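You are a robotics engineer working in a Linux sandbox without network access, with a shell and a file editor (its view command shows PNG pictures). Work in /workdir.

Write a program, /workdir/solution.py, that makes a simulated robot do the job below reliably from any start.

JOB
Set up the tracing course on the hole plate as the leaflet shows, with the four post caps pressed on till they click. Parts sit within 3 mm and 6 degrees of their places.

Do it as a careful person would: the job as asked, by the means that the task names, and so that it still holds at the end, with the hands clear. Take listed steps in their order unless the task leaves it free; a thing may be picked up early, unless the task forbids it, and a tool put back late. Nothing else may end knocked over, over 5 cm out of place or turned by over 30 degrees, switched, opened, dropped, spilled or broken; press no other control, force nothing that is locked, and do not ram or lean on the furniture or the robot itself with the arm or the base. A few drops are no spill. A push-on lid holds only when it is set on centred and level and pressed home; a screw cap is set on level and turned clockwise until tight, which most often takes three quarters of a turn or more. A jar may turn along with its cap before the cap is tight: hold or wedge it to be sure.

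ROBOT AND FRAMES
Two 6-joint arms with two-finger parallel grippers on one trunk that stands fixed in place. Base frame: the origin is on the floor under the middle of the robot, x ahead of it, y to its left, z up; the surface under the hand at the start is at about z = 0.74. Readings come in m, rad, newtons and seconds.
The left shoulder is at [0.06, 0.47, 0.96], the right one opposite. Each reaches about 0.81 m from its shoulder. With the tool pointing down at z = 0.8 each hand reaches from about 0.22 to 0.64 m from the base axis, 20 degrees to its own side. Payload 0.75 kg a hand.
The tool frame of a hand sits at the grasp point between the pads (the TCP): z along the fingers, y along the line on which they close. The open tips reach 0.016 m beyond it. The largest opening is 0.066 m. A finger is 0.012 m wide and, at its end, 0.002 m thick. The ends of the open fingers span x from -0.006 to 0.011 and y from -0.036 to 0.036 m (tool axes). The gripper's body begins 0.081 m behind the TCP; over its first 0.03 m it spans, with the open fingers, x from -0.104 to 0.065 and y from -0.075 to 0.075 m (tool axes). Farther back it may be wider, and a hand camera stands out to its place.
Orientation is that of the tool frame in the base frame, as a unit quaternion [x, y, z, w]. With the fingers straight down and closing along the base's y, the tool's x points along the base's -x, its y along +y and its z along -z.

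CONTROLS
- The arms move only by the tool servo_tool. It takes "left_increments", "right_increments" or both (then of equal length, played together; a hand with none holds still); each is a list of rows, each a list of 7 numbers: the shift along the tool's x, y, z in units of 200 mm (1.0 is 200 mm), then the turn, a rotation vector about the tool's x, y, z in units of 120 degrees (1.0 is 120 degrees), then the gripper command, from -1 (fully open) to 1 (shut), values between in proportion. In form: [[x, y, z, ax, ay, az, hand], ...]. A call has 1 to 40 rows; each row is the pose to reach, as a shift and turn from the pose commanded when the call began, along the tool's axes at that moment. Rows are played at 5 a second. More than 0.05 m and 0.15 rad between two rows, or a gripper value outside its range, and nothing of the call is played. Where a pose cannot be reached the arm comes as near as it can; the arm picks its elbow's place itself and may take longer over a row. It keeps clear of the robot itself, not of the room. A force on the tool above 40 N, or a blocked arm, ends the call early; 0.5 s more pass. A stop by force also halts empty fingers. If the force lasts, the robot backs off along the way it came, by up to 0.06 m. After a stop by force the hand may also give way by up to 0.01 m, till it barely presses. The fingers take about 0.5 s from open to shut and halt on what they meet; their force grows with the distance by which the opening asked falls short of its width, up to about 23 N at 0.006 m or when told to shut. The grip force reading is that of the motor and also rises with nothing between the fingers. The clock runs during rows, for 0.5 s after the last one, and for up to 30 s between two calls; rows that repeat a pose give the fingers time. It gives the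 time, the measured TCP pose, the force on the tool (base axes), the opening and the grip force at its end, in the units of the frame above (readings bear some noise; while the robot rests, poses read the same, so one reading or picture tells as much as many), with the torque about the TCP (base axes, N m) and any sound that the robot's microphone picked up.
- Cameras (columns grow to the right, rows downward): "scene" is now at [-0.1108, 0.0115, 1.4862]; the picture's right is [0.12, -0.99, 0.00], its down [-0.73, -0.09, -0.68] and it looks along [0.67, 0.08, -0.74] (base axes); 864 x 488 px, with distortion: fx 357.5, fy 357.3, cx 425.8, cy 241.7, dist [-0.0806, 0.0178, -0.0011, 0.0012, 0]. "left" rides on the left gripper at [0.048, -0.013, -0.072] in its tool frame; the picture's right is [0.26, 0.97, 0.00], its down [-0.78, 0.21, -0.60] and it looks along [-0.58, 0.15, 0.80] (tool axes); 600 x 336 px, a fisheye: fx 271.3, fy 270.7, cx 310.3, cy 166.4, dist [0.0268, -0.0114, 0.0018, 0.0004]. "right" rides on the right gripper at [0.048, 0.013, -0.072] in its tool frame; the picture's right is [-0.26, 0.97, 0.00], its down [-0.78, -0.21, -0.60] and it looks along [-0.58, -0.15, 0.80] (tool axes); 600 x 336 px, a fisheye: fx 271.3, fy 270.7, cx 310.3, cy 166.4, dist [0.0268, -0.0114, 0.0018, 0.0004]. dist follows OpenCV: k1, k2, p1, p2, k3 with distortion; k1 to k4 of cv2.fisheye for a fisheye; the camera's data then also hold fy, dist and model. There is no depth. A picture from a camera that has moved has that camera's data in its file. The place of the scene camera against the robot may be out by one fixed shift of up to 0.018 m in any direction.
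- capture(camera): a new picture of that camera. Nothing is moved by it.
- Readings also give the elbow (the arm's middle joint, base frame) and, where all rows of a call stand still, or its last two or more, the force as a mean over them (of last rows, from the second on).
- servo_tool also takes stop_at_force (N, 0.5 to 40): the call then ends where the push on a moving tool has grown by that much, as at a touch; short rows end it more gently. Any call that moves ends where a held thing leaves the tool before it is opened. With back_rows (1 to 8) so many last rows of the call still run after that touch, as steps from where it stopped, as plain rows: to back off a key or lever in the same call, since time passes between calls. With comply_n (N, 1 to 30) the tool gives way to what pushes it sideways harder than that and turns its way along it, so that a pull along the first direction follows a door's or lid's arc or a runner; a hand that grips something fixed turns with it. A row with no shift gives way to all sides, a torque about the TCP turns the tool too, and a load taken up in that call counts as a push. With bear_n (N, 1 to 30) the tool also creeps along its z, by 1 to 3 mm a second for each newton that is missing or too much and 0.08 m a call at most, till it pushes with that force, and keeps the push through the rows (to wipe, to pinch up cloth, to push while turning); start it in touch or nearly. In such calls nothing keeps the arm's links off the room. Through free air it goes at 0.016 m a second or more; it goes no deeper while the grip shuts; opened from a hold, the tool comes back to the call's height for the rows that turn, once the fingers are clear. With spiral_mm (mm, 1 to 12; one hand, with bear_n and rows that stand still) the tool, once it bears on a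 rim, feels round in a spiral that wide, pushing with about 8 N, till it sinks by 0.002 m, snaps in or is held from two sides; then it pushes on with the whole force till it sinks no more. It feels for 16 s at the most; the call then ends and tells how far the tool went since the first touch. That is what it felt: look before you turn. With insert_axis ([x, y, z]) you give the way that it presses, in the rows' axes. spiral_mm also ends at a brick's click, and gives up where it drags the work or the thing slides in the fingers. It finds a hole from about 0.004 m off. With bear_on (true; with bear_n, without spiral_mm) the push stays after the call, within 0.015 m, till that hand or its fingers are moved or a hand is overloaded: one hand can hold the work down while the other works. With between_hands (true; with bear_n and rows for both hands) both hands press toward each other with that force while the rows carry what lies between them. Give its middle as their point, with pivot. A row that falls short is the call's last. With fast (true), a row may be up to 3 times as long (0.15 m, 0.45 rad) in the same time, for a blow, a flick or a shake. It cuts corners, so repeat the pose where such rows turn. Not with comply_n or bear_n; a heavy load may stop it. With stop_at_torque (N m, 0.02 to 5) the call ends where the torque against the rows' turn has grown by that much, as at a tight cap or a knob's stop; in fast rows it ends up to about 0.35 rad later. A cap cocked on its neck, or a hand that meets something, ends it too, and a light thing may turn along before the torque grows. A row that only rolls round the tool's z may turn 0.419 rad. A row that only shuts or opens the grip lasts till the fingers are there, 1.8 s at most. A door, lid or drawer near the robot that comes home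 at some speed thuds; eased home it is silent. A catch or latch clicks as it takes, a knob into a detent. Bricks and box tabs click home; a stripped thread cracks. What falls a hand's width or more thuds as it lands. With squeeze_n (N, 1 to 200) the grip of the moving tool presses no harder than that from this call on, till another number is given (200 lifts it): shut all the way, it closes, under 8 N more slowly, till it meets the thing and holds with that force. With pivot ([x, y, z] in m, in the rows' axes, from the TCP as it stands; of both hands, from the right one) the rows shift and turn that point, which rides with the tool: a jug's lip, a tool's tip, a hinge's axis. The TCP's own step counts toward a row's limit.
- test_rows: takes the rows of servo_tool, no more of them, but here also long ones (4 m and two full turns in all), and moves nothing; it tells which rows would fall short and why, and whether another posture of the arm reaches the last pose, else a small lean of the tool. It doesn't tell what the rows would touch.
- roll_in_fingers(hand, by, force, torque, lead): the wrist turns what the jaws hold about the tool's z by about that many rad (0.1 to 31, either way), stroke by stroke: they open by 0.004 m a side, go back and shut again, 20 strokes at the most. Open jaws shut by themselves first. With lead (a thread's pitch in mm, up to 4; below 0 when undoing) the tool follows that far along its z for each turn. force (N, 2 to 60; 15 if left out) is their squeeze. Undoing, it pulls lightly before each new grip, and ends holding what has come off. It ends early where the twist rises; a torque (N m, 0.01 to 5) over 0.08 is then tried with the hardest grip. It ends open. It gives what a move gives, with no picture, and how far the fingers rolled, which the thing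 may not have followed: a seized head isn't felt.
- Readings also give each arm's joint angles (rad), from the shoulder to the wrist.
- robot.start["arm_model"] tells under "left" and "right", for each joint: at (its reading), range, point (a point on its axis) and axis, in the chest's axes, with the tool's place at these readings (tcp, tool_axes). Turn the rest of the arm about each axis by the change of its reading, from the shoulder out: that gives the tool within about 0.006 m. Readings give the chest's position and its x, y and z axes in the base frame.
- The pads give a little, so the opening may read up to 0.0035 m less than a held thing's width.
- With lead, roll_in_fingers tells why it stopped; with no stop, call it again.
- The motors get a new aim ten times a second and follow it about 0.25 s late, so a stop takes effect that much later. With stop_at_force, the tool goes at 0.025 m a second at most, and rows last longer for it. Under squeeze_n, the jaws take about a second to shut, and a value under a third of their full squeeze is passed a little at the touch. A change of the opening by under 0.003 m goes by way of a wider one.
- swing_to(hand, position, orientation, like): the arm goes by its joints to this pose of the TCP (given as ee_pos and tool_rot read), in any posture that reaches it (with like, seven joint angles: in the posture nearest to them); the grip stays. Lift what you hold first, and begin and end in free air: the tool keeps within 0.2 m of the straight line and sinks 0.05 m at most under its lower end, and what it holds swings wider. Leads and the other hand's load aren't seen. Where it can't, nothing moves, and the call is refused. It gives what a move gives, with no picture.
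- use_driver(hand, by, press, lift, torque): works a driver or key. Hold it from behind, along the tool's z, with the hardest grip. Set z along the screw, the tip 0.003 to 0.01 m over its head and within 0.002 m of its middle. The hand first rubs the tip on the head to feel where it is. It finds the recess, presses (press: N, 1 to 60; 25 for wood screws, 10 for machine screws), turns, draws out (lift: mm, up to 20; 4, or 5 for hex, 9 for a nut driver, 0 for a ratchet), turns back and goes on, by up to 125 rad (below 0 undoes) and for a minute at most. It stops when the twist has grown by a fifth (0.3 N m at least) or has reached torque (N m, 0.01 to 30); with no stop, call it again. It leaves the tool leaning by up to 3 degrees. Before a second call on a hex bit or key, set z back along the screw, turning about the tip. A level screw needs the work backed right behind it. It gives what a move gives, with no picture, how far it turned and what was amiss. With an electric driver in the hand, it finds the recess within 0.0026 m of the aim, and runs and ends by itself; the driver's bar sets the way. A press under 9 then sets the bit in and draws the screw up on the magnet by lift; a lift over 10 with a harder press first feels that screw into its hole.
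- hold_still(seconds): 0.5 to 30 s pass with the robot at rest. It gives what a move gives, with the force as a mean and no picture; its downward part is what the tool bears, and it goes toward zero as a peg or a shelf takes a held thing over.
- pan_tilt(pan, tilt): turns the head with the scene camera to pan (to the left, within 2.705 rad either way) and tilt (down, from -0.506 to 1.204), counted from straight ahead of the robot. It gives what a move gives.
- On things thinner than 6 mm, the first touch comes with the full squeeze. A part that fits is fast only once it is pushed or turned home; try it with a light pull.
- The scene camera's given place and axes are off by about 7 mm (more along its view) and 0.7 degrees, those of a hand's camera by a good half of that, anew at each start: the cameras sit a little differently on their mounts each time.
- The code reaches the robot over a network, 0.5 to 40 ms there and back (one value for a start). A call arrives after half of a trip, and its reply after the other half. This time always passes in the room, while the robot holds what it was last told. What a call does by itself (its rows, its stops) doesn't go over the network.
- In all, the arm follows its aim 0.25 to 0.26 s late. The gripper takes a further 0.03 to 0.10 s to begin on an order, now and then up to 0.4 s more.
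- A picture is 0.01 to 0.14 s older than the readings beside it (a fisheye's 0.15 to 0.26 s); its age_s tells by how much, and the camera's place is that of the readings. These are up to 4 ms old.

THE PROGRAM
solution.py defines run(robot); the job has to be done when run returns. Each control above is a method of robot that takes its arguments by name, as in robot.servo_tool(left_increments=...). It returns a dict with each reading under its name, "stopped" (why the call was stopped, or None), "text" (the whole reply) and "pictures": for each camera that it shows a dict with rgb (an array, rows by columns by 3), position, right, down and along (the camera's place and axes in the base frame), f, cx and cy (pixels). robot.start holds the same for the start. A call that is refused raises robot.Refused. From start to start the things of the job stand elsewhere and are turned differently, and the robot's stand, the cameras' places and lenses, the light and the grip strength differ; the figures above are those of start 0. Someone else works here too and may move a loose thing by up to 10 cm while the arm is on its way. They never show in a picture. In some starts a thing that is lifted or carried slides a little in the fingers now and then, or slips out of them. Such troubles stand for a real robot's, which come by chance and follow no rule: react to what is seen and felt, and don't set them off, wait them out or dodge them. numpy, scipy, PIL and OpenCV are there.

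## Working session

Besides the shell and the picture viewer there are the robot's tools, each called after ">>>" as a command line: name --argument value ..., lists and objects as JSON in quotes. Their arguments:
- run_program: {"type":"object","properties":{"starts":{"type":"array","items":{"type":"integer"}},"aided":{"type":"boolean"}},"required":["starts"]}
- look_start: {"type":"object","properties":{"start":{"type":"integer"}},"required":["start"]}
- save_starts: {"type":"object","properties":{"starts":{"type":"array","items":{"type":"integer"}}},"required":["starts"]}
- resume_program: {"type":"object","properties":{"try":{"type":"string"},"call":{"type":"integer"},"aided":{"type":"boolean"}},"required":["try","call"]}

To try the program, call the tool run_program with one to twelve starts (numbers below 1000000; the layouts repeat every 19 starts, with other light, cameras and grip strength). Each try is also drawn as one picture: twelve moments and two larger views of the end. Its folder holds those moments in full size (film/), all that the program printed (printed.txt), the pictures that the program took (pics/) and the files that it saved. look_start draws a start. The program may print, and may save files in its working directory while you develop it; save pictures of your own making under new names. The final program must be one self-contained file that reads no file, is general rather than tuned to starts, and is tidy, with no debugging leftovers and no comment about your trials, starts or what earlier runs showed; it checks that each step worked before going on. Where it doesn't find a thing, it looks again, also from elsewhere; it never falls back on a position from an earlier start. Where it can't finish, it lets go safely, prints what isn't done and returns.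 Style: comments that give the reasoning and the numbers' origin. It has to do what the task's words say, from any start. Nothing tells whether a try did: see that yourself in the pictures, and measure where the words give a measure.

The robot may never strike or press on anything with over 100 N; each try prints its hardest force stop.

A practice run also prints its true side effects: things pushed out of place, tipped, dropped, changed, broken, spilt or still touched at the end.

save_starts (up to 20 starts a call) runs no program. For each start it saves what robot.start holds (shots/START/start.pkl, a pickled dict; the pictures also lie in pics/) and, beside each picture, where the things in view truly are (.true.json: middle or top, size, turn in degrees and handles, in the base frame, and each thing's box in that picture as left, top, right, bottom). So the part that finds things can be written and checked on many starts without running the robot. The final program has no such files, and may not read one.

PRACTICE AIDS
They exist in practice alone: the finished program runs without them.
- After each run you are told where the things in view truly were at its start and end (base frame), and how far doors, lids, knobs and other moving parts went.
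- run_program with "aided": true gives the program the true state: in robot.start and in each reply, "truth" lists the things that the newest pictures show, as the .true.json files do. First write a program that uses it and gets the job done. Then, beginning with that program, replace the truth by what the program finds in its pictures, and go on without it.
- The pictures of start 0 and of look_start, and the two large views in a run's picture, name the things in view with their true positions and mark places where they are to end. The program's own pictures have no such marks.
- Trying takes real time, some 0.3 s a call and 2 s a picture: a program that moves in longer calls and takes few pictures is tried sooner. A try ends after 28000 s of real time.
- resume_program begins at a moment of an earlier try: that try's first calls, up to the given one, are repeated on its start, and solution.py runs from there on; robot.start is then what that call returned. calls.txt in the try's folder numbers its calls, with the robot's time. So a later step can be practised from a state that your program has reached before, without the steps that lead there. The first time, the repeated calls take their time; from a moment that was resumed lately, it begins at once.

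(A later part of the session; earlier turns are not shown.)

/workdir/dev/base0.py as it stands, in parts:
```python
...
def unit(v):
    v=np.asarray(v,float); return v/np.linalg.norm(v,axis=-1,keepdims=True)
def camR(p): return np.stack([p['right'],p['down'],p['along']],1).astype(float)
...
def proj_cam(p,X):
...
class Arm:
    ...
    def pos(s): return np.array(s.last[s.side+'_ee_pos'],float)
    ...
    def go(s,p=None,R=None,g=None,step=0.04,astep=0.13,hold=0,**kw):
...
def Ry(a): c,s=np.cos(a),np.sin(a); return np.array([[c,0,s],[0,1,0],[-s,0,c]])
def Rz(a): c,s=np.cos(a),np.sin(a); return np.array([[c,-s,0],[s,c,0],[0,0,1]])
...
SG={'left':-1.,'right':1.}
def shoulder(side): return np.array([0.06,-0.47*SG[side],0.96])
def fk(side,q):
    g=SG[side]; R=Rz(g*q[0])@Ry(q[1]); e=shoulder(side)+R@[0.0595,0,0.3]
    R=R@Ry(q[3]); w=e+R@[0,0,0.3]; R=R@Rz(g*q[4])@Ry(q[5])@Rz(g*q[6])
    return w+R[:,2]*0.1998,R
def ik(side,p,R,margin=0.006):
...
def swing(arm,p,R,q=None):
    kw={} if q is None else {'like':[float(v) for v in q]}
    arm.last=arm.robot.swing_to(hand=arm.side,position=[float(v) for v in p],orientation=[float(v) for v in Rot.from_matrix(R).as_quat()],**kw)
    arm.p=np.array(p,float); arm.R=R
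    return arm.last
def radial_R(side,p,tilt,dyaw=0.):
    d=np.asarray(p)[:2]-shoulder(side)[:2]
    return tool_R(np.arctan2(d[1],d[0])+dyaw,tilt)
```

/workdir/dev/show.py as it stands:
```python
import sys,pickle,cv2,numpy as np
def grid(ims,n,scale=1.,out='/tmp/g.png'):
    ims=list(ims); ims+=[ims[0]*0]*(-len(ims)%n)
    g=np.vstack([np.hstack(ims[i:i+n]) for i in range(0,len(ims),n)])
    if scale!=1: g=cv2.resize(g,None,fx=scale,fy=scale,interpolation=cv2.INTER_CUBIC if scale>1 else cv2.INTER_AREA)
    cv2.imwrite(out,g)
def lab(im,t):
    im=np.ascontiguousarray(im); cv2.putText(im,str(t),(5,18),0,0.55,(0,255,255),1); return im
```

View /tmp/g.png

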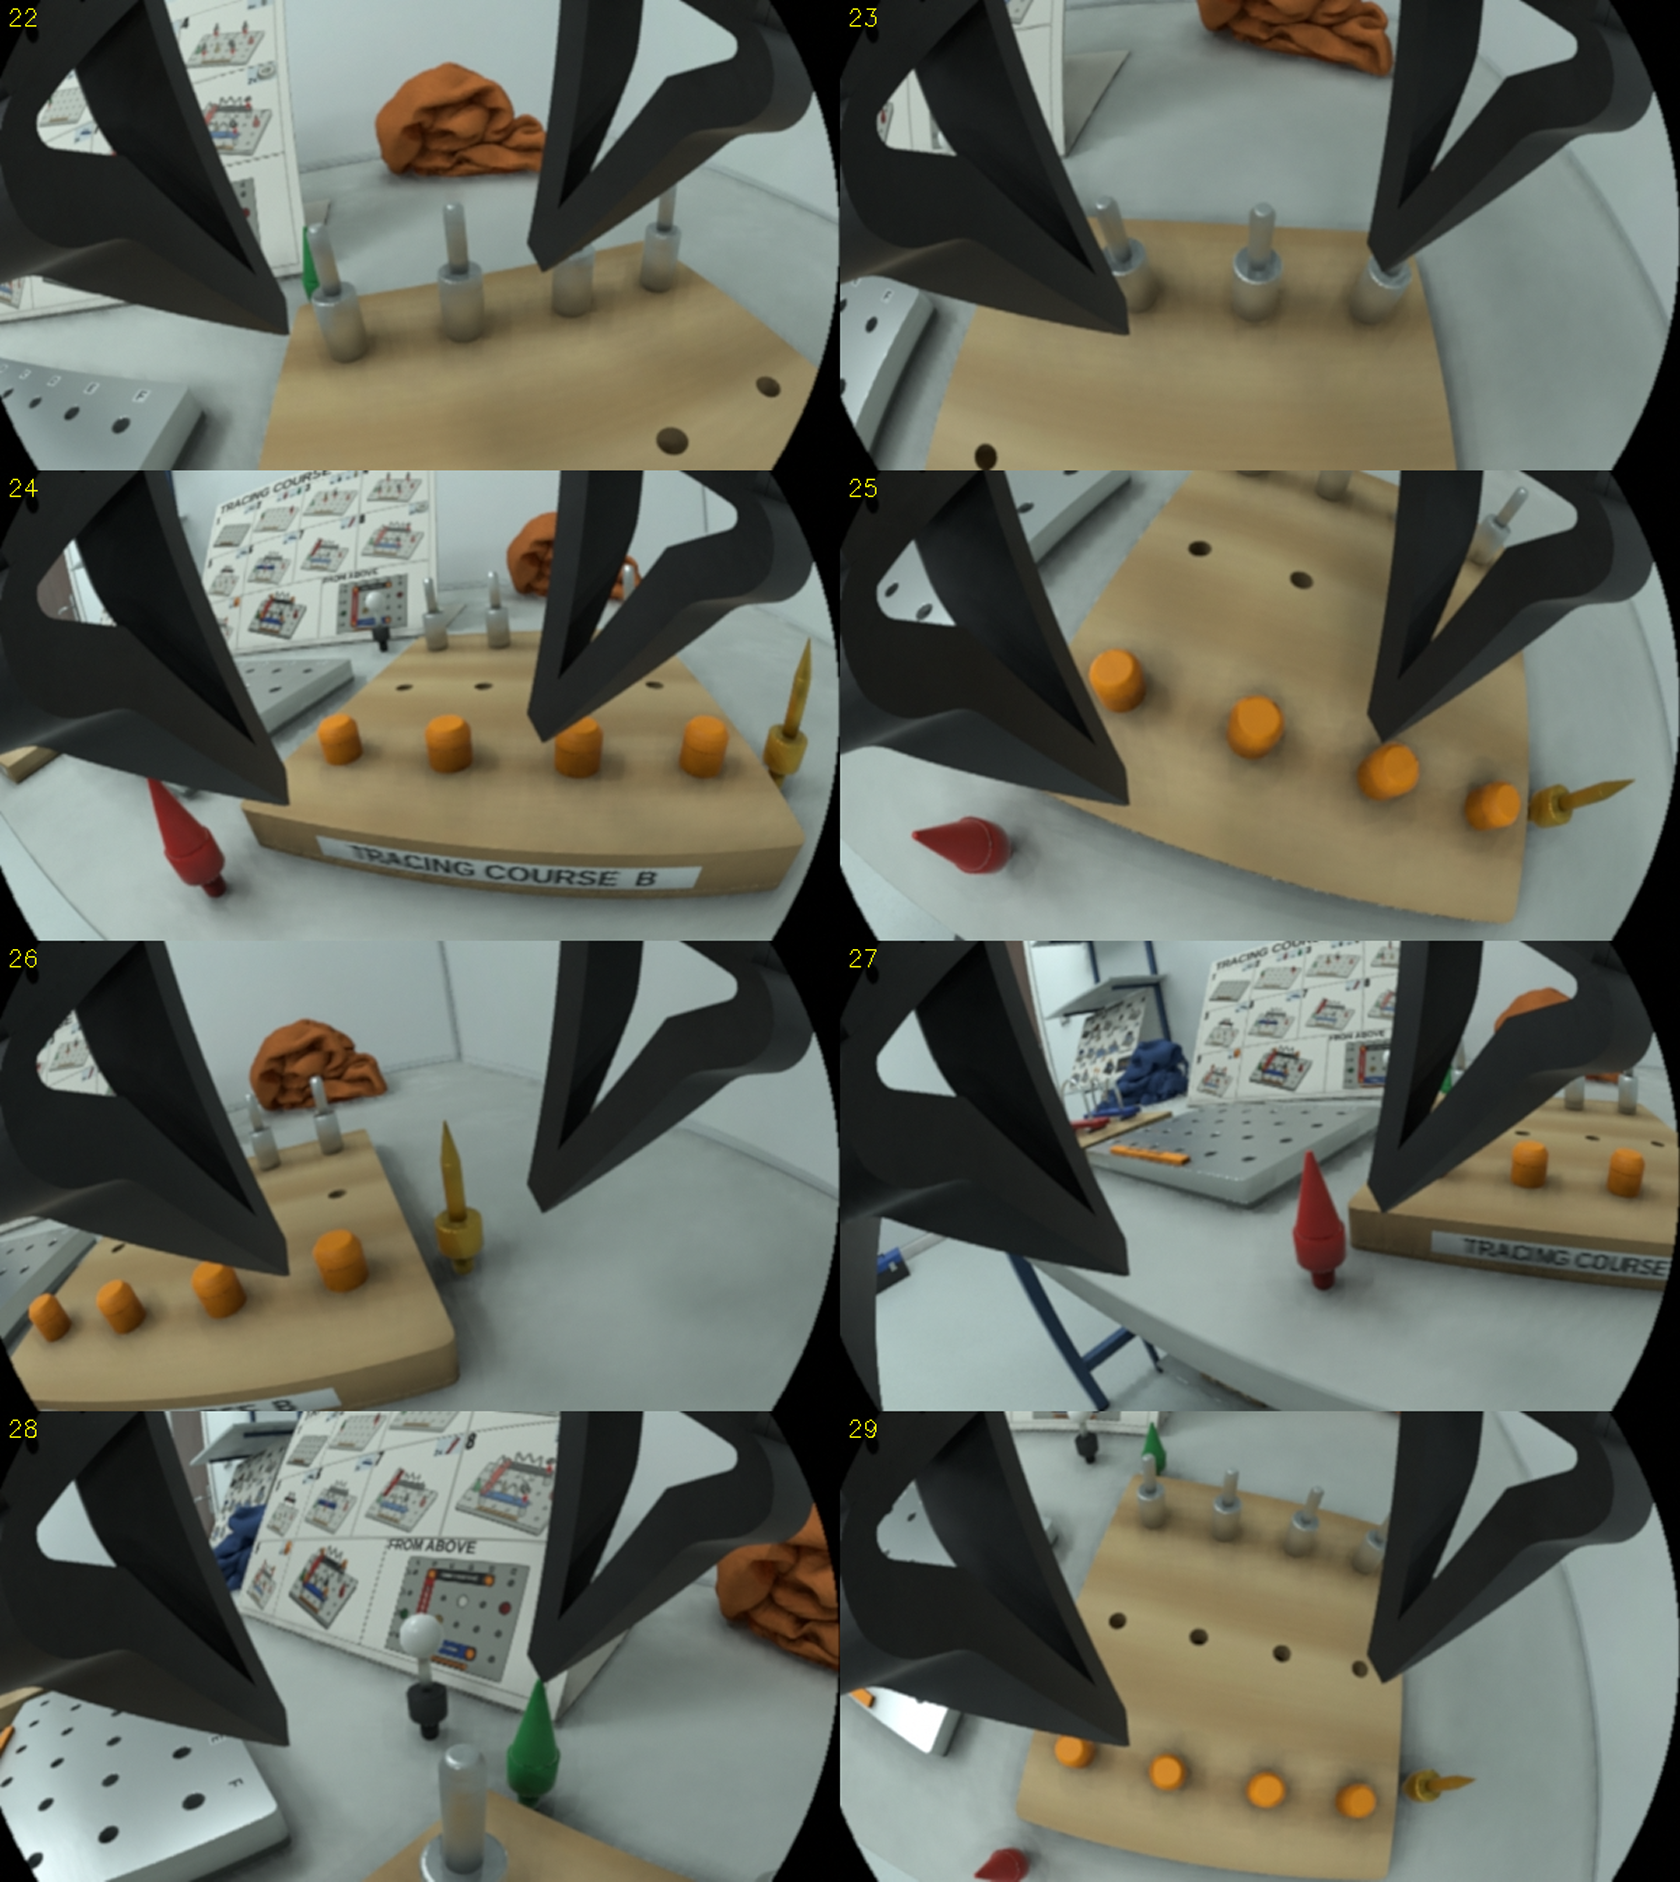

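View /tmp/h.png

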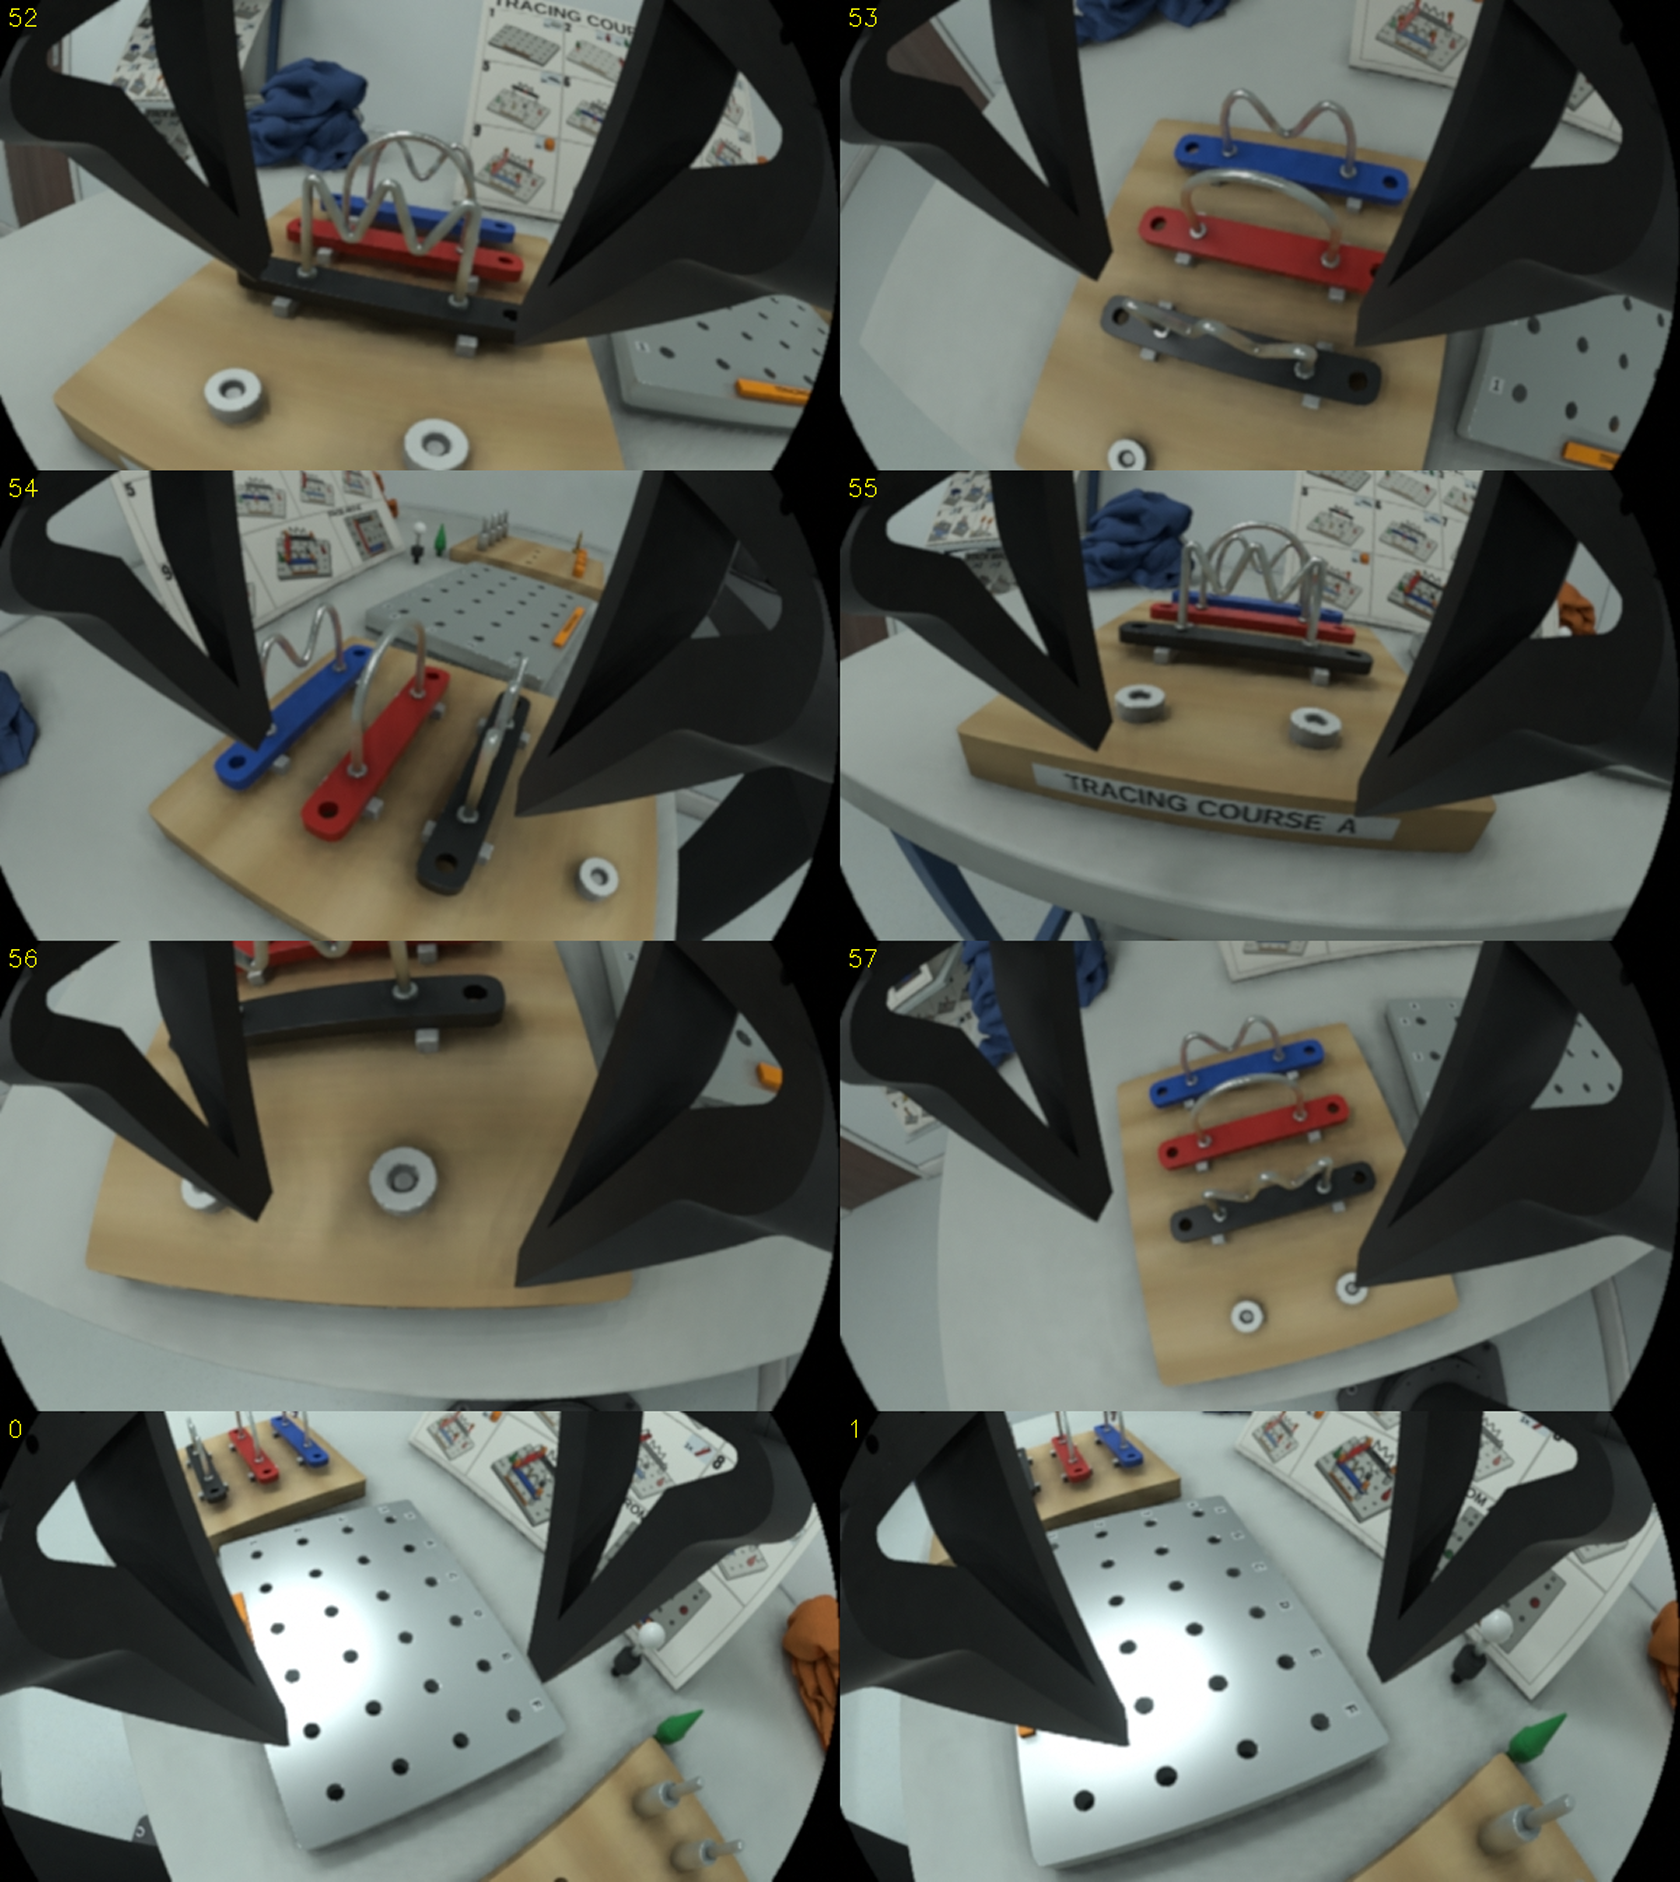

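```bash
cd /workdir/dev && cat > pnp0.py <<'EOF'
from base0 import *
from show import *
from scipy.optimize import least_squares
from scipy.ndimage import map_coordinates
np.set_printoptions(precision=2,suppress=True,linewidth=170)
G=np.array([[(i-2.5)*0.04,(j-1.5)*0.04,0] for i in range(6) for j in range(4)])
def blobs(rgb):
    g=cv2.GaussianBlur(rgb.astype(np.float32).mean(2),(0,0),0.8)
    bg=cv2.morphologyEx(g,cv2.MORPH_CLOSE,cv2.getStructuringElement(cv2.MORPH_ELLIPSE,(31,31)))
    m=((g<0.68*bg)&(bg>60)).astype(np.uint8)
    n,lab_,st,c=cv2.connectedComponentsWithStats(m)
    return np.array([c[i] for i in range(1,n) if 6<st[i,4]<700 and st[i,4]>0.55*st[i,2]*st[i,3]])
def fit(p,Pc,yaw):
    X=G@Rz(yaw).T+Pc; B=blobs(p['rgb']); o=np.array(p['position']); C=camR(p)
    u,_,v=np.linalg.svd(C); C=u@v
    best=None
    for dx in np.arange(-0.018,0.0181,0.003):
      for dy in np.arange(-0.018,0.0181,0.003):
       for dz in (-0.01,0,0.01,0.02):
        uv=proj_cam(p,(X+[dx,dy,dz]-o)@C); d=np.linalg.norm(uv[:,None]-B[None],axis=2).min(1)
        sc=np.exp(-d**2/50).sum()
        if best is None or sc>best[0]: best=(sc,np.array([dx,dy,dz]))
    x=np.r_[-best[1],0,0,0]
    def pr(x,X): return proj_cam(p,(X-o-x[:3])@(Rot.from_rotvec(x[3:]).as_matrix()@C))
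    for th in (12,6,3,2):
        uv=pr(x,X); D=np.linalg.norm(uv[:,None]-B[None],axis=2); ok=D.min(1)<th; b=B[D.argmin(1)][ok]
        x=least_squares(lambda x:np.r_[(pr(x,X[ok])-b).ravel(),x[:3]/0.05,x[3:]/0.2],x,loss='soft_l1').x
    g=p['rgb'].astype(np.float32).mean(2)
    an=np.linspace(0,2*np.pi,24,endpoint=False); dirs=np.c_[np.cos(an),np.sin(an),0*an]; rr=np.linspace(0.002,0.008,31)
    for it in range(2):
        cen=[];rad=[];idx=[]
        for k in np.nonzero(ok)[0]:
            uv=pr(x,X[k]+dirs[:,None]*rr[None,:,None]); v=map_coordinates(g,[uv[...,1],uv[...,0]],order=3,mode='nearest') if 0 else cv2.remap(g,uv[...,0].astype(np.float32),uv[...,1].astype(np.float32),cv2.INTER_CUBIC)
            d=np.maximum(np.diff(v,axis=1),0)**2; r=(d*(rr[1:]+rr[:-1])/2).sum(1)/(d.sum(1)+1e-9)
            A=np.c_[dirs[:,:2],np.ones(24)]; s=np.linalg.lstsq(A,r,rcond=None)[0]
            if np.std(A@s-r)<0.0004: cen.append(pr(x,X[k]+[s[0],s[1],0])); rad.append(s[2]); idx.append(k)
        cen=np.array(cen)
        res=least_squares(lambda x:(pr(x,X[idx])-cen).ravel(),x,loss='soft_l1',f_scale=0.3); x=res.x
    return o+x[:3],Rot.from_rotvec(x[3:]).as_matrix()@C,x,len(idx),np.sqrt(np.mean(res.fun**2)),np.median(rad),np.array(idx),cen
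if __name__=='__main__':
    o=pickle.load(open('../runs/005_start2/out.pkl','rb')); out=[]
    for k,e in enumerate(o):
        if e['tag']!='plate': continue
        r=fit(e['pic'],np.array([0.481,0.005,0.762]),np.radians(-98))
        q=np.array(e['read'][e['side']+'_joint angles'])
        print(k,r[2][:3]*1000,np.degrees(r[2][3:]),r[3],round(r[4],2),round(r[5]*1000,2),q[[0,1,3,4,5,6]])
        out.append(dict(e,true=r))
    pickle.dump(out,open('pnp0.pkl','wb'))
EOF
python3 pnp0.py
```

```text
0 [-11.05  10.54  -9.35] [-0.42 -4.41 -2.08] 24 0.07 4.72 [ 0.78  0.75  0.93 -0.04  1.57 -0.51]
1 [-9.3  10.6  -7.26] [-0.65 -4.15 -1.86] 19 0.05 4.72 [ 0.7   0.76  1.04  0.01  1.33 -0.63]
2 [ -9.48  11.96 -10.16] [ 0.2  -4.31 -1.38] 23 0.08 4.7 [ 0.86  0.72  1.13 -0.    1.35 -0.28]
3 [-7.8  16.29 -7.44] [ 1.84 -3.12 -0.01] 19 0.09 4.46 [ 1.    0.51  1.65 -0.21  0.76  0.64]
4 [-10.41  12.65 -10.69] [ 0.49 -4.4  -2.1 ] 23 0.07 4.68 [ 0.95  0.75  0.93 -0.01  1.51 -0.18]
5 [-7.91 14.09 -7.81] [ 0.22 -3.57 -1.33] 23 0.06 4.65 [ 0.89  0.54  1.42  0.04  1.03 -0.22]
6 [-7.73 13.97 -8.07] [ 0.72 -3.49 -0.96] 21 0.08 4.67 [ 0.83  0.56  1.44  0.01  0.9  -0.02]
7 [-8.02 14.72 -8.39] [ 1.32 -3.51 -0.85] 23 0.09 4.61 [ 0.95  0.58  1.4  -0.06  0.92  0.21]
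8 [-8.56 12.   -9.69] [ 0.27 -4.14 -1.48] 16 0.08 4.79 [ 0.78  0.72  1.18  0.01  1.18 -0.13]
9 [-9.4  11.5  -8.03] [-0.32 -3.56 -1.63] 21 0.13 4.7 [ 0.72  0.72  1.19  0.12  1.11 -0.64]
10 [ -8.67  14.7  -10.65] [ 1.2  -4.19 -1.63] 21 0.07 4.61 [ 1.04  0.78  0.96 -0.06  1.33  0.52]
11 [-5.81 15.06 -7.4 ] [ 1.94 -4.03 -0.31] 17 0.09 4.45 [ 1.11  0.7   1.27 -0.3   1.09  1.22]
12 [ -9.99  12.87 -11.34] [ 0.12 -4.56 -2.38] 22 0.07 4.79 [0.89 0.88 0.75 0.   1.59 0.05]
13 [-7.43 14.44 -8.19] [ 0.84 -3.51 -0.77] 20 0.08 4.6 [ 0.86  0.52  1.54 -0.01  0.9   0.04]
14 [-9.66 17.32 -5.06] [ 1.94 -2.02  0.43] 11 0.08 4.4 [ 0.99  0.29  2.06 -0.12  0.37  0.21]
15 [-10.16  11.67  -8.01] [ 0.1  -3.37 -1.47] 20 0.06 4.79 [ 0.82  0.65  1.34  0.16  0.99 -0.69]
16 [-8.18 11.3  -6.57] [-0.97 -2.99 -1.11] 23 0.07 4.57 [ 0.65  0.54  1.57  0.35  0.8  -0.93]
17 [ -9.    12.17 -11.76] [-0.07 -4.48 -1.7 ] 18 0.07 4.75 [0.83 0.82 0.99 0.01 1.41 0.07]
18 [-7.65 15.09 -6.77] [ 0.92 -2.94 -0.54] 19 0.09 4.61 [ 0.82  0.5   1.68  0.07  0.61 -0.16]
19 [-6.4  13.91 -8.19] [ 1.86 -4.33 -0.58] 19 0.08 4.67 [ 1.08  0.9   0.89 -0.26  1.25  1.1 ]
20 [-10.59  12.91 -10.43] [ 0.38 -4.42 -2.23] 22 0.05 4.77 [ 0.93  0.89  0.77 -0.    1.51 -0.12]
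21 [ -8.41  12.68 -11.71] [-0.13 -4.47 -1.69] 18 0.07 4.76 [0.84 0.88 0.92 0.   1.41 0.11]
30 [ 4.64 -5.94 -7.7 ] [ 1.29 -1.61  0.28] 17 0.07 4.68 [ 0.96  0.65  1.31 -0.17  1.04  0.79]
31 [-1.78 -9.18 -7.15] [ 1.8  -1.31  0.63] 23 0.07 4.63 [ 0.75  0.64  1.25  0.1   1.14 -0.61]
32 [ 0.65 -8.33 -9.46] [ 1.66 -2.04  0.72] 19 0.07 4.75 [ 0.92  0.89  0.84 -0.    1.43  0.17]
33 [  4.91  -6.29 -10.57] [ 1.72 -2.18  0.66] 17 0.07 4.53 [ 1.    0.8   1.   -0.03  1.37  0.92]
34 [ 3.49 -8.91 -8.07] [ 1.65 -1.62  0.44] 18 0.06 4.66 [ 0.85  0.62  1.39 -0.04  1.01  0.22]
35 [ 3.37 -8.48 -9.21] [ 1.36 -1.75  0.29] 19 0.12 4.5 [ 0.96  0.59  1.41 -0.05  1.04  0.35]
36 [ 3.87 -9.8  -8.16] [ 1.49 -1.93  0.79] 21 0.05 4.49 [ 0.93  0.46  1.54 -0.04  1.01  0.24]
37 [ 0.06 -9.28 -6.23] [ 1.53 -0.57 -0.12] 21 0.07 4.49 [ 0.67  0.4   1.77  0.28  0.7  -0.73]
38 [-0.74 -7.99 -8.62] [ 1.59 -1.67  0.47] 21 0.06 4.63 [ 0.79  0.63  1.29  0.01  1.22 -0.35]
39 [-0.55 -8.96 -6.19] [ 2.09 -0.77 -0.07] 21 0.08 4.59 [ 0.78  0.52  1.57  0.18  0.89 -0.72]
40 [ 0.39 -7.61 -8.78] [ 1.6  -1.81  0.31] 21 0.11 4.59 [ 0.88  0.67  1.3   0.    1.18 -0.11]
41 [-0.95 -8.11 -6.84] [ 1.8  -1.05  0.17] 21 0.06 4.47 [ 0.71  0.49  1.61  0.16  0.93 -0.81]
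42 [ 4.49 -6.27 -9.99] [ 1.41 -2.04  0.96] 19 0.07 4.62 [ 1.03  0.98  0.64 -0.11  1.46  0.86]
43 [ 0.34 -8.74 -7.24] [ 1.87 -1.57  0.68] 23 0.05 4.54 [ 0.78  0.52  1.45  0.01  1.18 -0.45]
44 [-2.57 -7.74 -8.47] [ 1.95 -1.98  0.95] 17 0.06 4.82 [ 0.76  0.96  0.72 -0.03  1.58 -0.33]
45 [ 3.7  -7.97 -9.16] [ 1.75 -1.84  0.47] 16 0.11 4.68 [ 0.89  0.75  1.15 -0.03  1.21  0.46]
46 [-1.04 -8.39 -6.96] [ 1.68 -1.21  0.23] 21 0.06 4.54 [ 0.75  0.47  1.59  0.12  0.98 -0.69]
47 [-0.14 -9.19 -6.57] [ 1.47 -0.96 -0.03] 20 0.07 4.67 [ 0.79  0.55  1.53  0.12  0.79 -0.36]
48 [-2.74 -8.16 -8.55] [ 1.62 -1.8   0.84] 21 0.07 4.84 [ 0.87  0.9   0.87  0.03  1.33 -0.4 ]
49 [  1.26 -10.21  -5.43] [ 1.72 -0.32 -0.53] 20 0.05 4.54 [ 0.61  0.41  1.82  0.31  0.7  -0.88]
50 [ 0.79 -8.08 -9.3 ] [ 1.37 -2.06  0.59] 18 0.07 4.75 [ 0.92  0.81  0.99 -0.02  1.25  0.18]
51 [-1.5  -8.15 -9.01] [ 1.8  -2.21  0.88] 21 0.07 4.79 [ 0.9   0.9   0.86 -0.02  1.5  -0.19]
```

```bash
cd /workdir/dev && cat > cal0.py <<'EOF'
from base0 import *
from scipy.optimize import least_squares
np.set_printoptions(precision=2,suppress=True,linewidth=170)
o=pickle.load(open('pnp0.pkl','rb'))
def chain(side,q):
    g=SG[side]; S=shoulder(side); R0=Rz(g*q[0]); R=R0@Ry(q[1]); e=S+R@[0.0595,0,0.3]
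    R3=R@Ry(q[3]); w=e+R3@[0,0,0.3]; R4=R3@Rz(g*q[4]); R5=R4@Ry(q[5]); R6=R5@Rz(g*q[6])
    return [S,S,e,w,w,w],[g*R0[:,2],R0[:,1],R0[:,1],g*R3[:,2],R4[:,1],g*R5[:,2]],w+R6[:,2]*0.1998,R6
def grav(side,q):
    P,A,t,R=chain(side,q); S,e,w=P[1],P[2],P[3]
    M=[(1,0.8,S+0.7*(e-S)),(2,0.75,e+0.55*(w-e)),(4,0.85,w+0.5*(t-w))]
    return np.array([sum(A[j]@np.cross(c-P[j],[0,0,-9.81*m]) for l,m,c in M if l>=j or l==4) for j in range(6)])
J=[0,1,3,4,5,6]
for side in SG:
    E=[e for e in o if e['side']==side]
    Q=np.array([e['read'][side+'_joint angles'] for e in E]); T=np.array([grav(side,q) for q in Q])
    RP=[(np.array(e['read'][side+'_ee_pos']),Rot.from_quat(e['read'][side+'_tool_rot']).as_matrix()) for e in E]
    cc=np.mean([R.T@(np.array(e['pic']['position'])-p) for (p,R),e in zip(RP,E)],0)
    CC=Rot.from_matrix([fk(side,q)[1].T@camR(e['pic']) for q,e in zip(Q,E)]).mean().as_matrix()
    print(side,cc*1000,'fk dev',np.std([fk(side,q)[0]-p for q,(p,R) in zip(Q,RP)],0)*1000, np.mean([fk(side,q)[0]-p for q,(p,R) in zip(Q,RP)],0)*1000)
    print('torque',T.mean(0),T.std(0))
    D=np.sign(np.vstack([Q[:1]*0,np.diff(Q,axis=0)]))[:,J]
    for mode in ('off','flex','flex+lash'):
        def res(x,full=False):
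            r=[]
            for q,t,d,e in zip(Q,T,D,E):
                qq=q.copy(); qq[J]+=x[:6]+(x[12:18]*t if mode!='off' else 0)+(x[18:24]*d if 'lash' in mode else 0)
                p,R=fk(side,qq); pc=p+R@(cc+x[6:9]); Rc=R@Rot.from_rotvec(x[9:12]).as_matrix()@CC
                c=np.array([0.481,0.005,0.762]); W=Rz(x[27])
                tp=W@(e['true'][0]-c)+c+x[24:27]; tR=W@e['true'][1]
                r.append(np.r_[(pc-tp)*1000,np.degrees(Rot.from_matrix(Rc@tR.T).as_rotvec())])
            r=np.array(r)
            if full: return r
            return np.r_[(r/[.4,.4,.4,.1,.1,.1]).ravel(),x[:6]/0.03,x[6:9]/0.003,x[9:12]/0.007,x[12:18]/0.02,x[18:24]/0.01,x[24:27]/0.0005,x[27]/0.005]
        x=least_squares(res,np.zeros(28)).x
        print(mode,'rms',res(x,True).std(0),'\n  off',np.degrees(x[:6]),'cam',x[6:9]*1000,np.degrees(x[9:12]),'\n  flex',np.degrees(x[12:18]),'lash',np.degrees(x[18:24]),x[24:27]*1000,np.degrees(x[27]))
    print(np.c_[res(x,True),T[:,3:]])
EOF
python3 cal0.py
```

```text
left [ 49.2  -12.97 -72.85] fk dev [0.27 0.15 0.3 ] [-0.16  0.01 -0.08]
torque [ 0.    8.33  3.5  -0.01  0.06  0.  ] [0.   0.86 0.15 0.06 0.08 0.  ]
off rms [0.7  0.51 0.49 0.15 0.11 0.17] 
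  off [ 0.76  0.78 -0.82 -2.51  0.43  2.18] cam [-5.73 -2.86  5.56] [-0.16 -0.15 -0.05] 
  flex [ 0. -0.  0. -0. -0.  0.] lash [-0. -0.  0. -0. -0. -0.] [ 0.37 -0.46 -0.02] 0.14263314958543166
flex rms [0.6  0.49 0.46 0.13 0.11 0.17] 
  off [ 0.73  1.55 -2.96 -2.53  0.28  2.14] cam [-6.   -3.05  4.86] [-0.13 -0.21 -0.05] 
  flex [-0.   -0.08  0.64  0.58  0.4   0.  ] lash [-0.  0.  0. -0. -0. -0.] [ 0.43 -0.5  -0.4 ] 0.10120029919798468
flex+lash rms [0.57 0.48 0.48 0.12 0.11 0.12] 
  off [ 0.75  1.14 -2.19 -2.55  0.39  2.15] cam [-6.09 -2.89  5.34] [-0.13 -0.28 -0.05] 
  flex [-0.   -0.05  0.44  1.1   0.16 -0.  ] lash [ 0.   -0.06 -0.1  -0.04 -0.09 -0.13] [ 0.25 -0.3  -0.17] 0.08553426325423115
[[ 0.77 -1.31 -0.45 -0.06 -0.15  0.25  0.11  0.11 -0.  ]
 [ 0.39  0.84 -0.71  0.12 -0.02  0.04 -0.07  0.09 -0.  ]
 [ 0.06  0.33  0.04  0.04  0.    0.07  0.   -0.01  0.  ]
 [ 0.01  0.5  -0.37  0.05  0.03 -0.    0.02 -0.02 -0.  ]
 [-0.25  0.03 -0.28 -0.05  0.09 -0.02  0.02  0.09 -0.  ]
 [ 0.02 -0.44  1.09 -0.08 -0.06 -0.06  0.03  0.09 -0.  ]
 [-0.55  0.87  0.13 -0.03  0.24 -0.3   0.03  0.11  0.  ]
 [ 0.63 -0.33  0.78 -0.04  0.02 -0.05 -0.12  0.19  0.  ]
 [ 0.73 -0.03  0.4   0.13  0.03 -0.09 -0.01 -0.   -0.  ]
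 [-0.5   0.23 -0.41 -0.36 -0.26  0.11 -0.1   0.13 -0.  ]
 [-0.16 -0.58  0.14  0.01 -0.04 -0.02 -0.   -0.    0.  ]
 [-0.05 -0.31  0.34 -0.06  0.09 -0.07 -0.09  0.09  0.  ]
 [-1.09 -0.12  0.98 -0.06 -0.05  0.16  0.09  0.05  0.  ]
 [-0.21  0.11 -0.38 -0.02 -0.01 -0.18 -0.01 -0.01 -0.  ]
 [ 0.86 -0.26 -0.23  0.05  0.04 -0.03  0.02 -0.1  -0.  ]
 [-0.06  0.32 -0.07 -0.05 -0.05 -0.08  0.02  0.02 -0.  ]
 [ 0.16 -0.18 -0.03  0.05  0.05 -0.01 -0.07  0.08  0.  ]
 [ 0.41  0.37 -0.53  0.12  0.04 -0.09 -0.06  0.22  0.  ]
 [-0.17 -0.4   0.26  0.03 -0.04  0.11 -0.02  0.03 -0.  ]
 [-1.5   0.33 -0.42 -0.16 -0.01  0.13 -0.13  0.15  0.  ]
 [ 0.55 -0.3  -0.39  0.24  0.26  0.06  0.02  0.08 -0.  ]
 [ 0.09  0.15 -0.02 -0.01 -0.11  0.04  0.01 -0.1  -0.  ]]
right [ 48.34  13.53 -72.38] fk dev [0.3  0.26 0.42] [-0.09 -0.14 -0.1 ]
torque [ 0.    8.45  3.53  0.01  0.08 -0.  ] [0.   0.81 0.16 0.08 0.12 0.  ]
off rms [0.51 0.56 0.58 0.15 0.09 0.12] 
  off [ 1.88  0.26 -0.14 -3.41 -2.67  3.25] cam [-0.17  1.6   6.37] [-0.07 -0.23  0.15] 
  flex [-0.  0. -0. -0.  0. -0.] lash [-0.  0. -0.  0.  0. -0.] [ 2.54  2.4  -0.59] 1.052800178208426
flex rms [0.51 0.54 0.44 0.16 0.1  0.12] 
  off [ 1.91 -0.37 -1.04 -3.44 -2.7   3.25] cam [0.14 1.39 7.22] [-0.09 -0.23  0.16] 
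  flex [0.   0.04 0.34 0.19 0.54 0.  ] lash [-0. -0.  0. -0.  0.  0.] [ 1.85  1.61 -0.15] 1.0912408358011412
flex+lash rms [0.45 0.49 0.44 0.14 0.1  0.09] 
  off [ 1.91 -0.31 -0.74 -3.43 -2.62  3.25] cam [-0.07  1.53  7.45] [-0.1  -0.31  0.15] 
  flex [0.   0.02 0.28 0.45 0.22 0.  ] lash [ 0.01 -0.02 -0.1  -0.06 -0.13 -0.09] [ 1.72  1.47 -0.01] 1.073436416676772
[[ 0.82  0.19  0.54  0.11 -0.16  0.08  0.04 -0.09  0.  ]
 [ 0.3   0.1   0.16  0.16  0.06 -0.04 -0.01  0.   -0.  ]
 [ 0.05  0.04  0.32  0.02 -0.08 -0.03  0.   -0.05 -0.  ]
 [ 0.5  -0.26  0.58  0.04 -0.04 -0.01  0.1   0.17 -0.  ]
 [ 0.05 -0.29 -0.18 -0.06 -0.11  0.03  0.01 -0.05 -0.  ]
 [-0.58 -0.65 -0.36  0.31 -0.1   0.1  -0.03  0.13 -0.  ]
 [ 0.5  -0.05  0.29 -0.05  0.    0.05 -0.01  0.2   0.  ]
 [ 0.08 -0.06 -0.14 -0.01  0.05  0.05  0.04  0.2  -0.  ]
 [ 0.03  0.21 -1.06 -0.34  0.12  0.01 -0.01  0.06 -0.  ]
 [-0.11  0.3   0.26 -0.07  0.08 -0.03 -0.08  0.1   0.  ]
 [ 0.36  0.09  0.08 -0.01 -0.   -0.01  0.05  0.06  0.  ]
 [-0.98  0.4   0.12 -0.    0.17  0.08  0.2   0.05 -0.  ]
 [ 0.46 -0.1   0.16 -0.06 -0.04 -0.06 -0.   -0.07 -0.  ]
 [-0.38 -0.94 -0.78 -0.11  0.09 -0.12  0.    0.15  0.  ]
 [ 0.52 -0.17 -0.05  0.3  -0.19  0.15  0.03  0.34 -0.  ]
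 [ 0.21  0.24  0.15 -0.03  0.02  0.08 -0.1   0.13 -0.  ]
 [-0.87  0.43 -0.45  0.23  0.24 -0.09 -0.18  0.16  0.  ]
 [ 0.19  0.3  -0.09  0.01  0.03  0.02 -0.01 -0.06  0.  ]
 [-0.41 -0.4  -0.22 -0.11  0.03  0.16 -0.03  0.29 -0.  ]
 [ 0.47  1.7   0.52 -0.01  0.12 -0.27  0.2   0.08 -0.  ]
 [ 0.04  0.05 -0.55 -0.11  0.05 -0.01  0.   -0.02 -0.  ]
 [-0.16 -0.17  0.69 -0.07 -0.    0.   -0.   -0.06 -0.  ]]
```

```bash
cd /workdir/dev && cat > fr0.py <<'EOF'
from base0 import *
exec(open('cal0.py').read().split("o=pickle")[0]); src=open('cal0.py').read(); exec(src[src.index('def chain'):src.index('for side in SG')])
o=pickle.load(open('../runs/005_start2/out.pkl','rb'))
prev=None
for e in o[:30]:
    s=e['side']; q=np.array(e['read'][s+'_joint angles']); qc=ik(s,*e['cmd'])
    if prev is not None: print(np.degrees(q-qc)[J],np.round(np.degrees(qc-prev)[J]),grav(s,q)[[1,2,4]])
    prev=qc
EOF
python3 fr0.py
```

```text
[ 0.07  0.46  0.21 -0.29  0.18  0.4 ] [ -5.   1.   8.   3. -14.  -7.] [8.92 3.61 0.  ]
[ 0.05  2.21  0.27  0.09 -0.08 -0.36] [ 9. -4.  5. -1.  1. 21.] [ 8.68  3.53 -0.05]
[-0.16  2.    0.06  0.39 -0.01 -0.32] [  8. -12.  30. -12. -33.  52.] [7.48 3.29 0.17]
[ 0.49  0.63  0.8  -0.23  0.28  0.58] [ -4.  15. -42.  12.  43. -48.] [ 8.91  3.65 -0.05]
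[ 0.31  1.88  0.08 -0.08  0.25  0.21] [ -3. -13.  29.   3. -28.  -2.] [7.93 3.57 0.13]
[-0.04  0.41  0.39  0.34 -0.14 -0.65] [-3.  3.  1. -2. -7. 12.] [8.01 3.57 0.2 ]
[ 0.01  0.73  0.73  0.33  0.2  -0.76] [ 7.  1. -3. -4.  1. 13.] [8.14 3.61 0.2 ]
[-0.29  0.81  0.97 -0.11 -0.04  0.26] [-10.   8. -13.   5.  15. -20.] [8.7  3.58 0.06]
[ 0.25  1.13  0.23 -0.19  0.2   0.68] [ -4.  -0.   1.   6.  -4. -30.] [8.74 3.61 0.1 ]
[ 0.06  0.02  1.96 -0.04 -0.4  -0.17] [ 18.   5. -15. -10.  13.  67.] [9.1  3.73 0.06]
[ 0.04  2.1   0.16  0.28  0.14 -0.21] [  4.  -7.  20. -14. -14.  40.] [8.57 3.5  0.05]
[ 0.01  0.34  1.37 -0.01 -0.05  0.42] [-12.  12. -31.  17.  29. -68.] [ 9.35  3.64 -0.07]
[ 0.03  1.97  0.14  0.25  0.33 -0.38] [ -2. -23.  47.  -1. -40.   0.] [7.66 3.43 0.15]
[-0.56  1.49 -0.24  1.62  0.74 -2.26] [  8. -13.  30.  -8. -31.  11.] [6.   3.   0.34]
[ 0.14  0.44  1.2  -0.2  -0.02  0.12] [-11.  22. -43.  18.  36. -54.] [8.37 3.53 0.13]
[ 0.08  1.9   0.2  -0.41  0.07  0.52] [-10.  -8.  14.  11. -11. -14.] [7.75 3.39 0.16]
[-0.25  0.2   1.73  0.19 -0.61 -0.46] [ 10.  17. -35. -20.  36.  58.] [ 9.05  3.56 -0.06]
[ 0.2   1.96 -0.24 -0.04  0.76 -0.16] [ -1. -20.  42.   4. -47. -13.] [7.5  3.33 0.29]
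[-0.17  0.76  0.77  0.36 -0.07 -0.53] [ 15.  24. -46. -19.  37.  73.] [9.48 3.73 0.08]
[ 0.22  0.64  0.96 -0.16  0.16  0.31] [ -9.  -0.  -7.  15.  15. -71.] [ 9.41  3.68 -0.02]
[ 0.03  2.51 -0.4  -0.06  0.4  -0.45] [-5. -2. 10.  0. -6. 14.] [ 9.26  3.56 -0.06]
[-0.05  0.46 -0.13  0.71  0.19 -1.14] [-19. -21.  50. -27. -54.  39.] [7.26 3.19 0.28]
[ 0.01  0.13  0.52  0.   -0.17  0.12] [-11.  11. -28.  26.  41. -45.] [ 8.32  3.4  -0.01]
[ -0.68  -1.18  -0.47 -56.5    2.55  55.8 ] [ 15. -27.  66.  42. -68. -41.] [4.6  2.21 0.38]
[-0.1  -0.11 -0.63 -0.07  1.23 -0.48] [ -1.  21. -47. -42.  72.  41.] [ 7.24  2.77 -0.25]
[  -0.77   -1.51   -0.62 -170.01   22.27  169.21] [-13. -26.  54.  67. -83. -49.] [ 3.92  2.1  -0.22]
[-0.99 -1.36 -0.39 -5.33  1.99  4.7 ] [ 29.   5.  -6. -59.   5.  41.] [4.53 2.11 0.43]
[-0.   -0.01 -0.68 -0.54  1.53  0.79] [-26.  31. -68.  22.  46. -50.] [8.92 3.63 0.23]
[-0.41  1.68 -1.07  0.16  1.16 -0.7 ] [  5. -16.   8. -29.  47.  59.] [ 7.42  3.19 -0.27]
```

```bash
cd /workdir/dev && cat > e3.py <<'EOF'
def run(robot):
    np.set_printoptions(precision=2,suppress=True,linewidth=170); J=[0,1,3,4,5,6]
    s='right'; a=Arm(robot,s); l=Arm(robot,'left'); l.go([0.3,0.35,1.05])
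    out=[]
    def rep(tag):
        q=np.array(a.last[s+'_joint angles']); qc=ik(s,a.p,a.R,0)
        print(tag.ljust(8),round(a.last['t'],1),(a.pos()-a.p)*1000,np.degrees(q-qc)[J],a.last[s+'_contact_force'])
        out.append((tag,a.p,a.R,a.last))
    for p,tilt in (([0.47,-0.03,0.87],0.4),([0.4,-0.3,0.87],0.0)):
        p=np.array(p); R=radial_R(s,p,tilt); swing(a,p,R,ik(s,p,R)); rep('swing'); print(a.last['text'][-300:] if tilt else '')
        a.last=robot.hold_still(seconds=2); rep('hold')
        rad=-R[:,0]*[1,1,0]; rad=unit(rad); tan=np.cross([0,0,1],rad)
        for name,d in (('z',np.array([0,0,1.])),('rad',rad),('tan',tan)):
            for k in (2,4,8,16,14,12,8,0,-2,-4,-8,0):
                a.go(p+d*k/1000); rep(name+str(k))
        a.last=robot.hold_still(seconds=2); rep('hold')
    pickle.dump(out,open('out.pkl','wb'))
EOF
cat base0.py e3.py > ../solution.py
```

```text
(no output)
```

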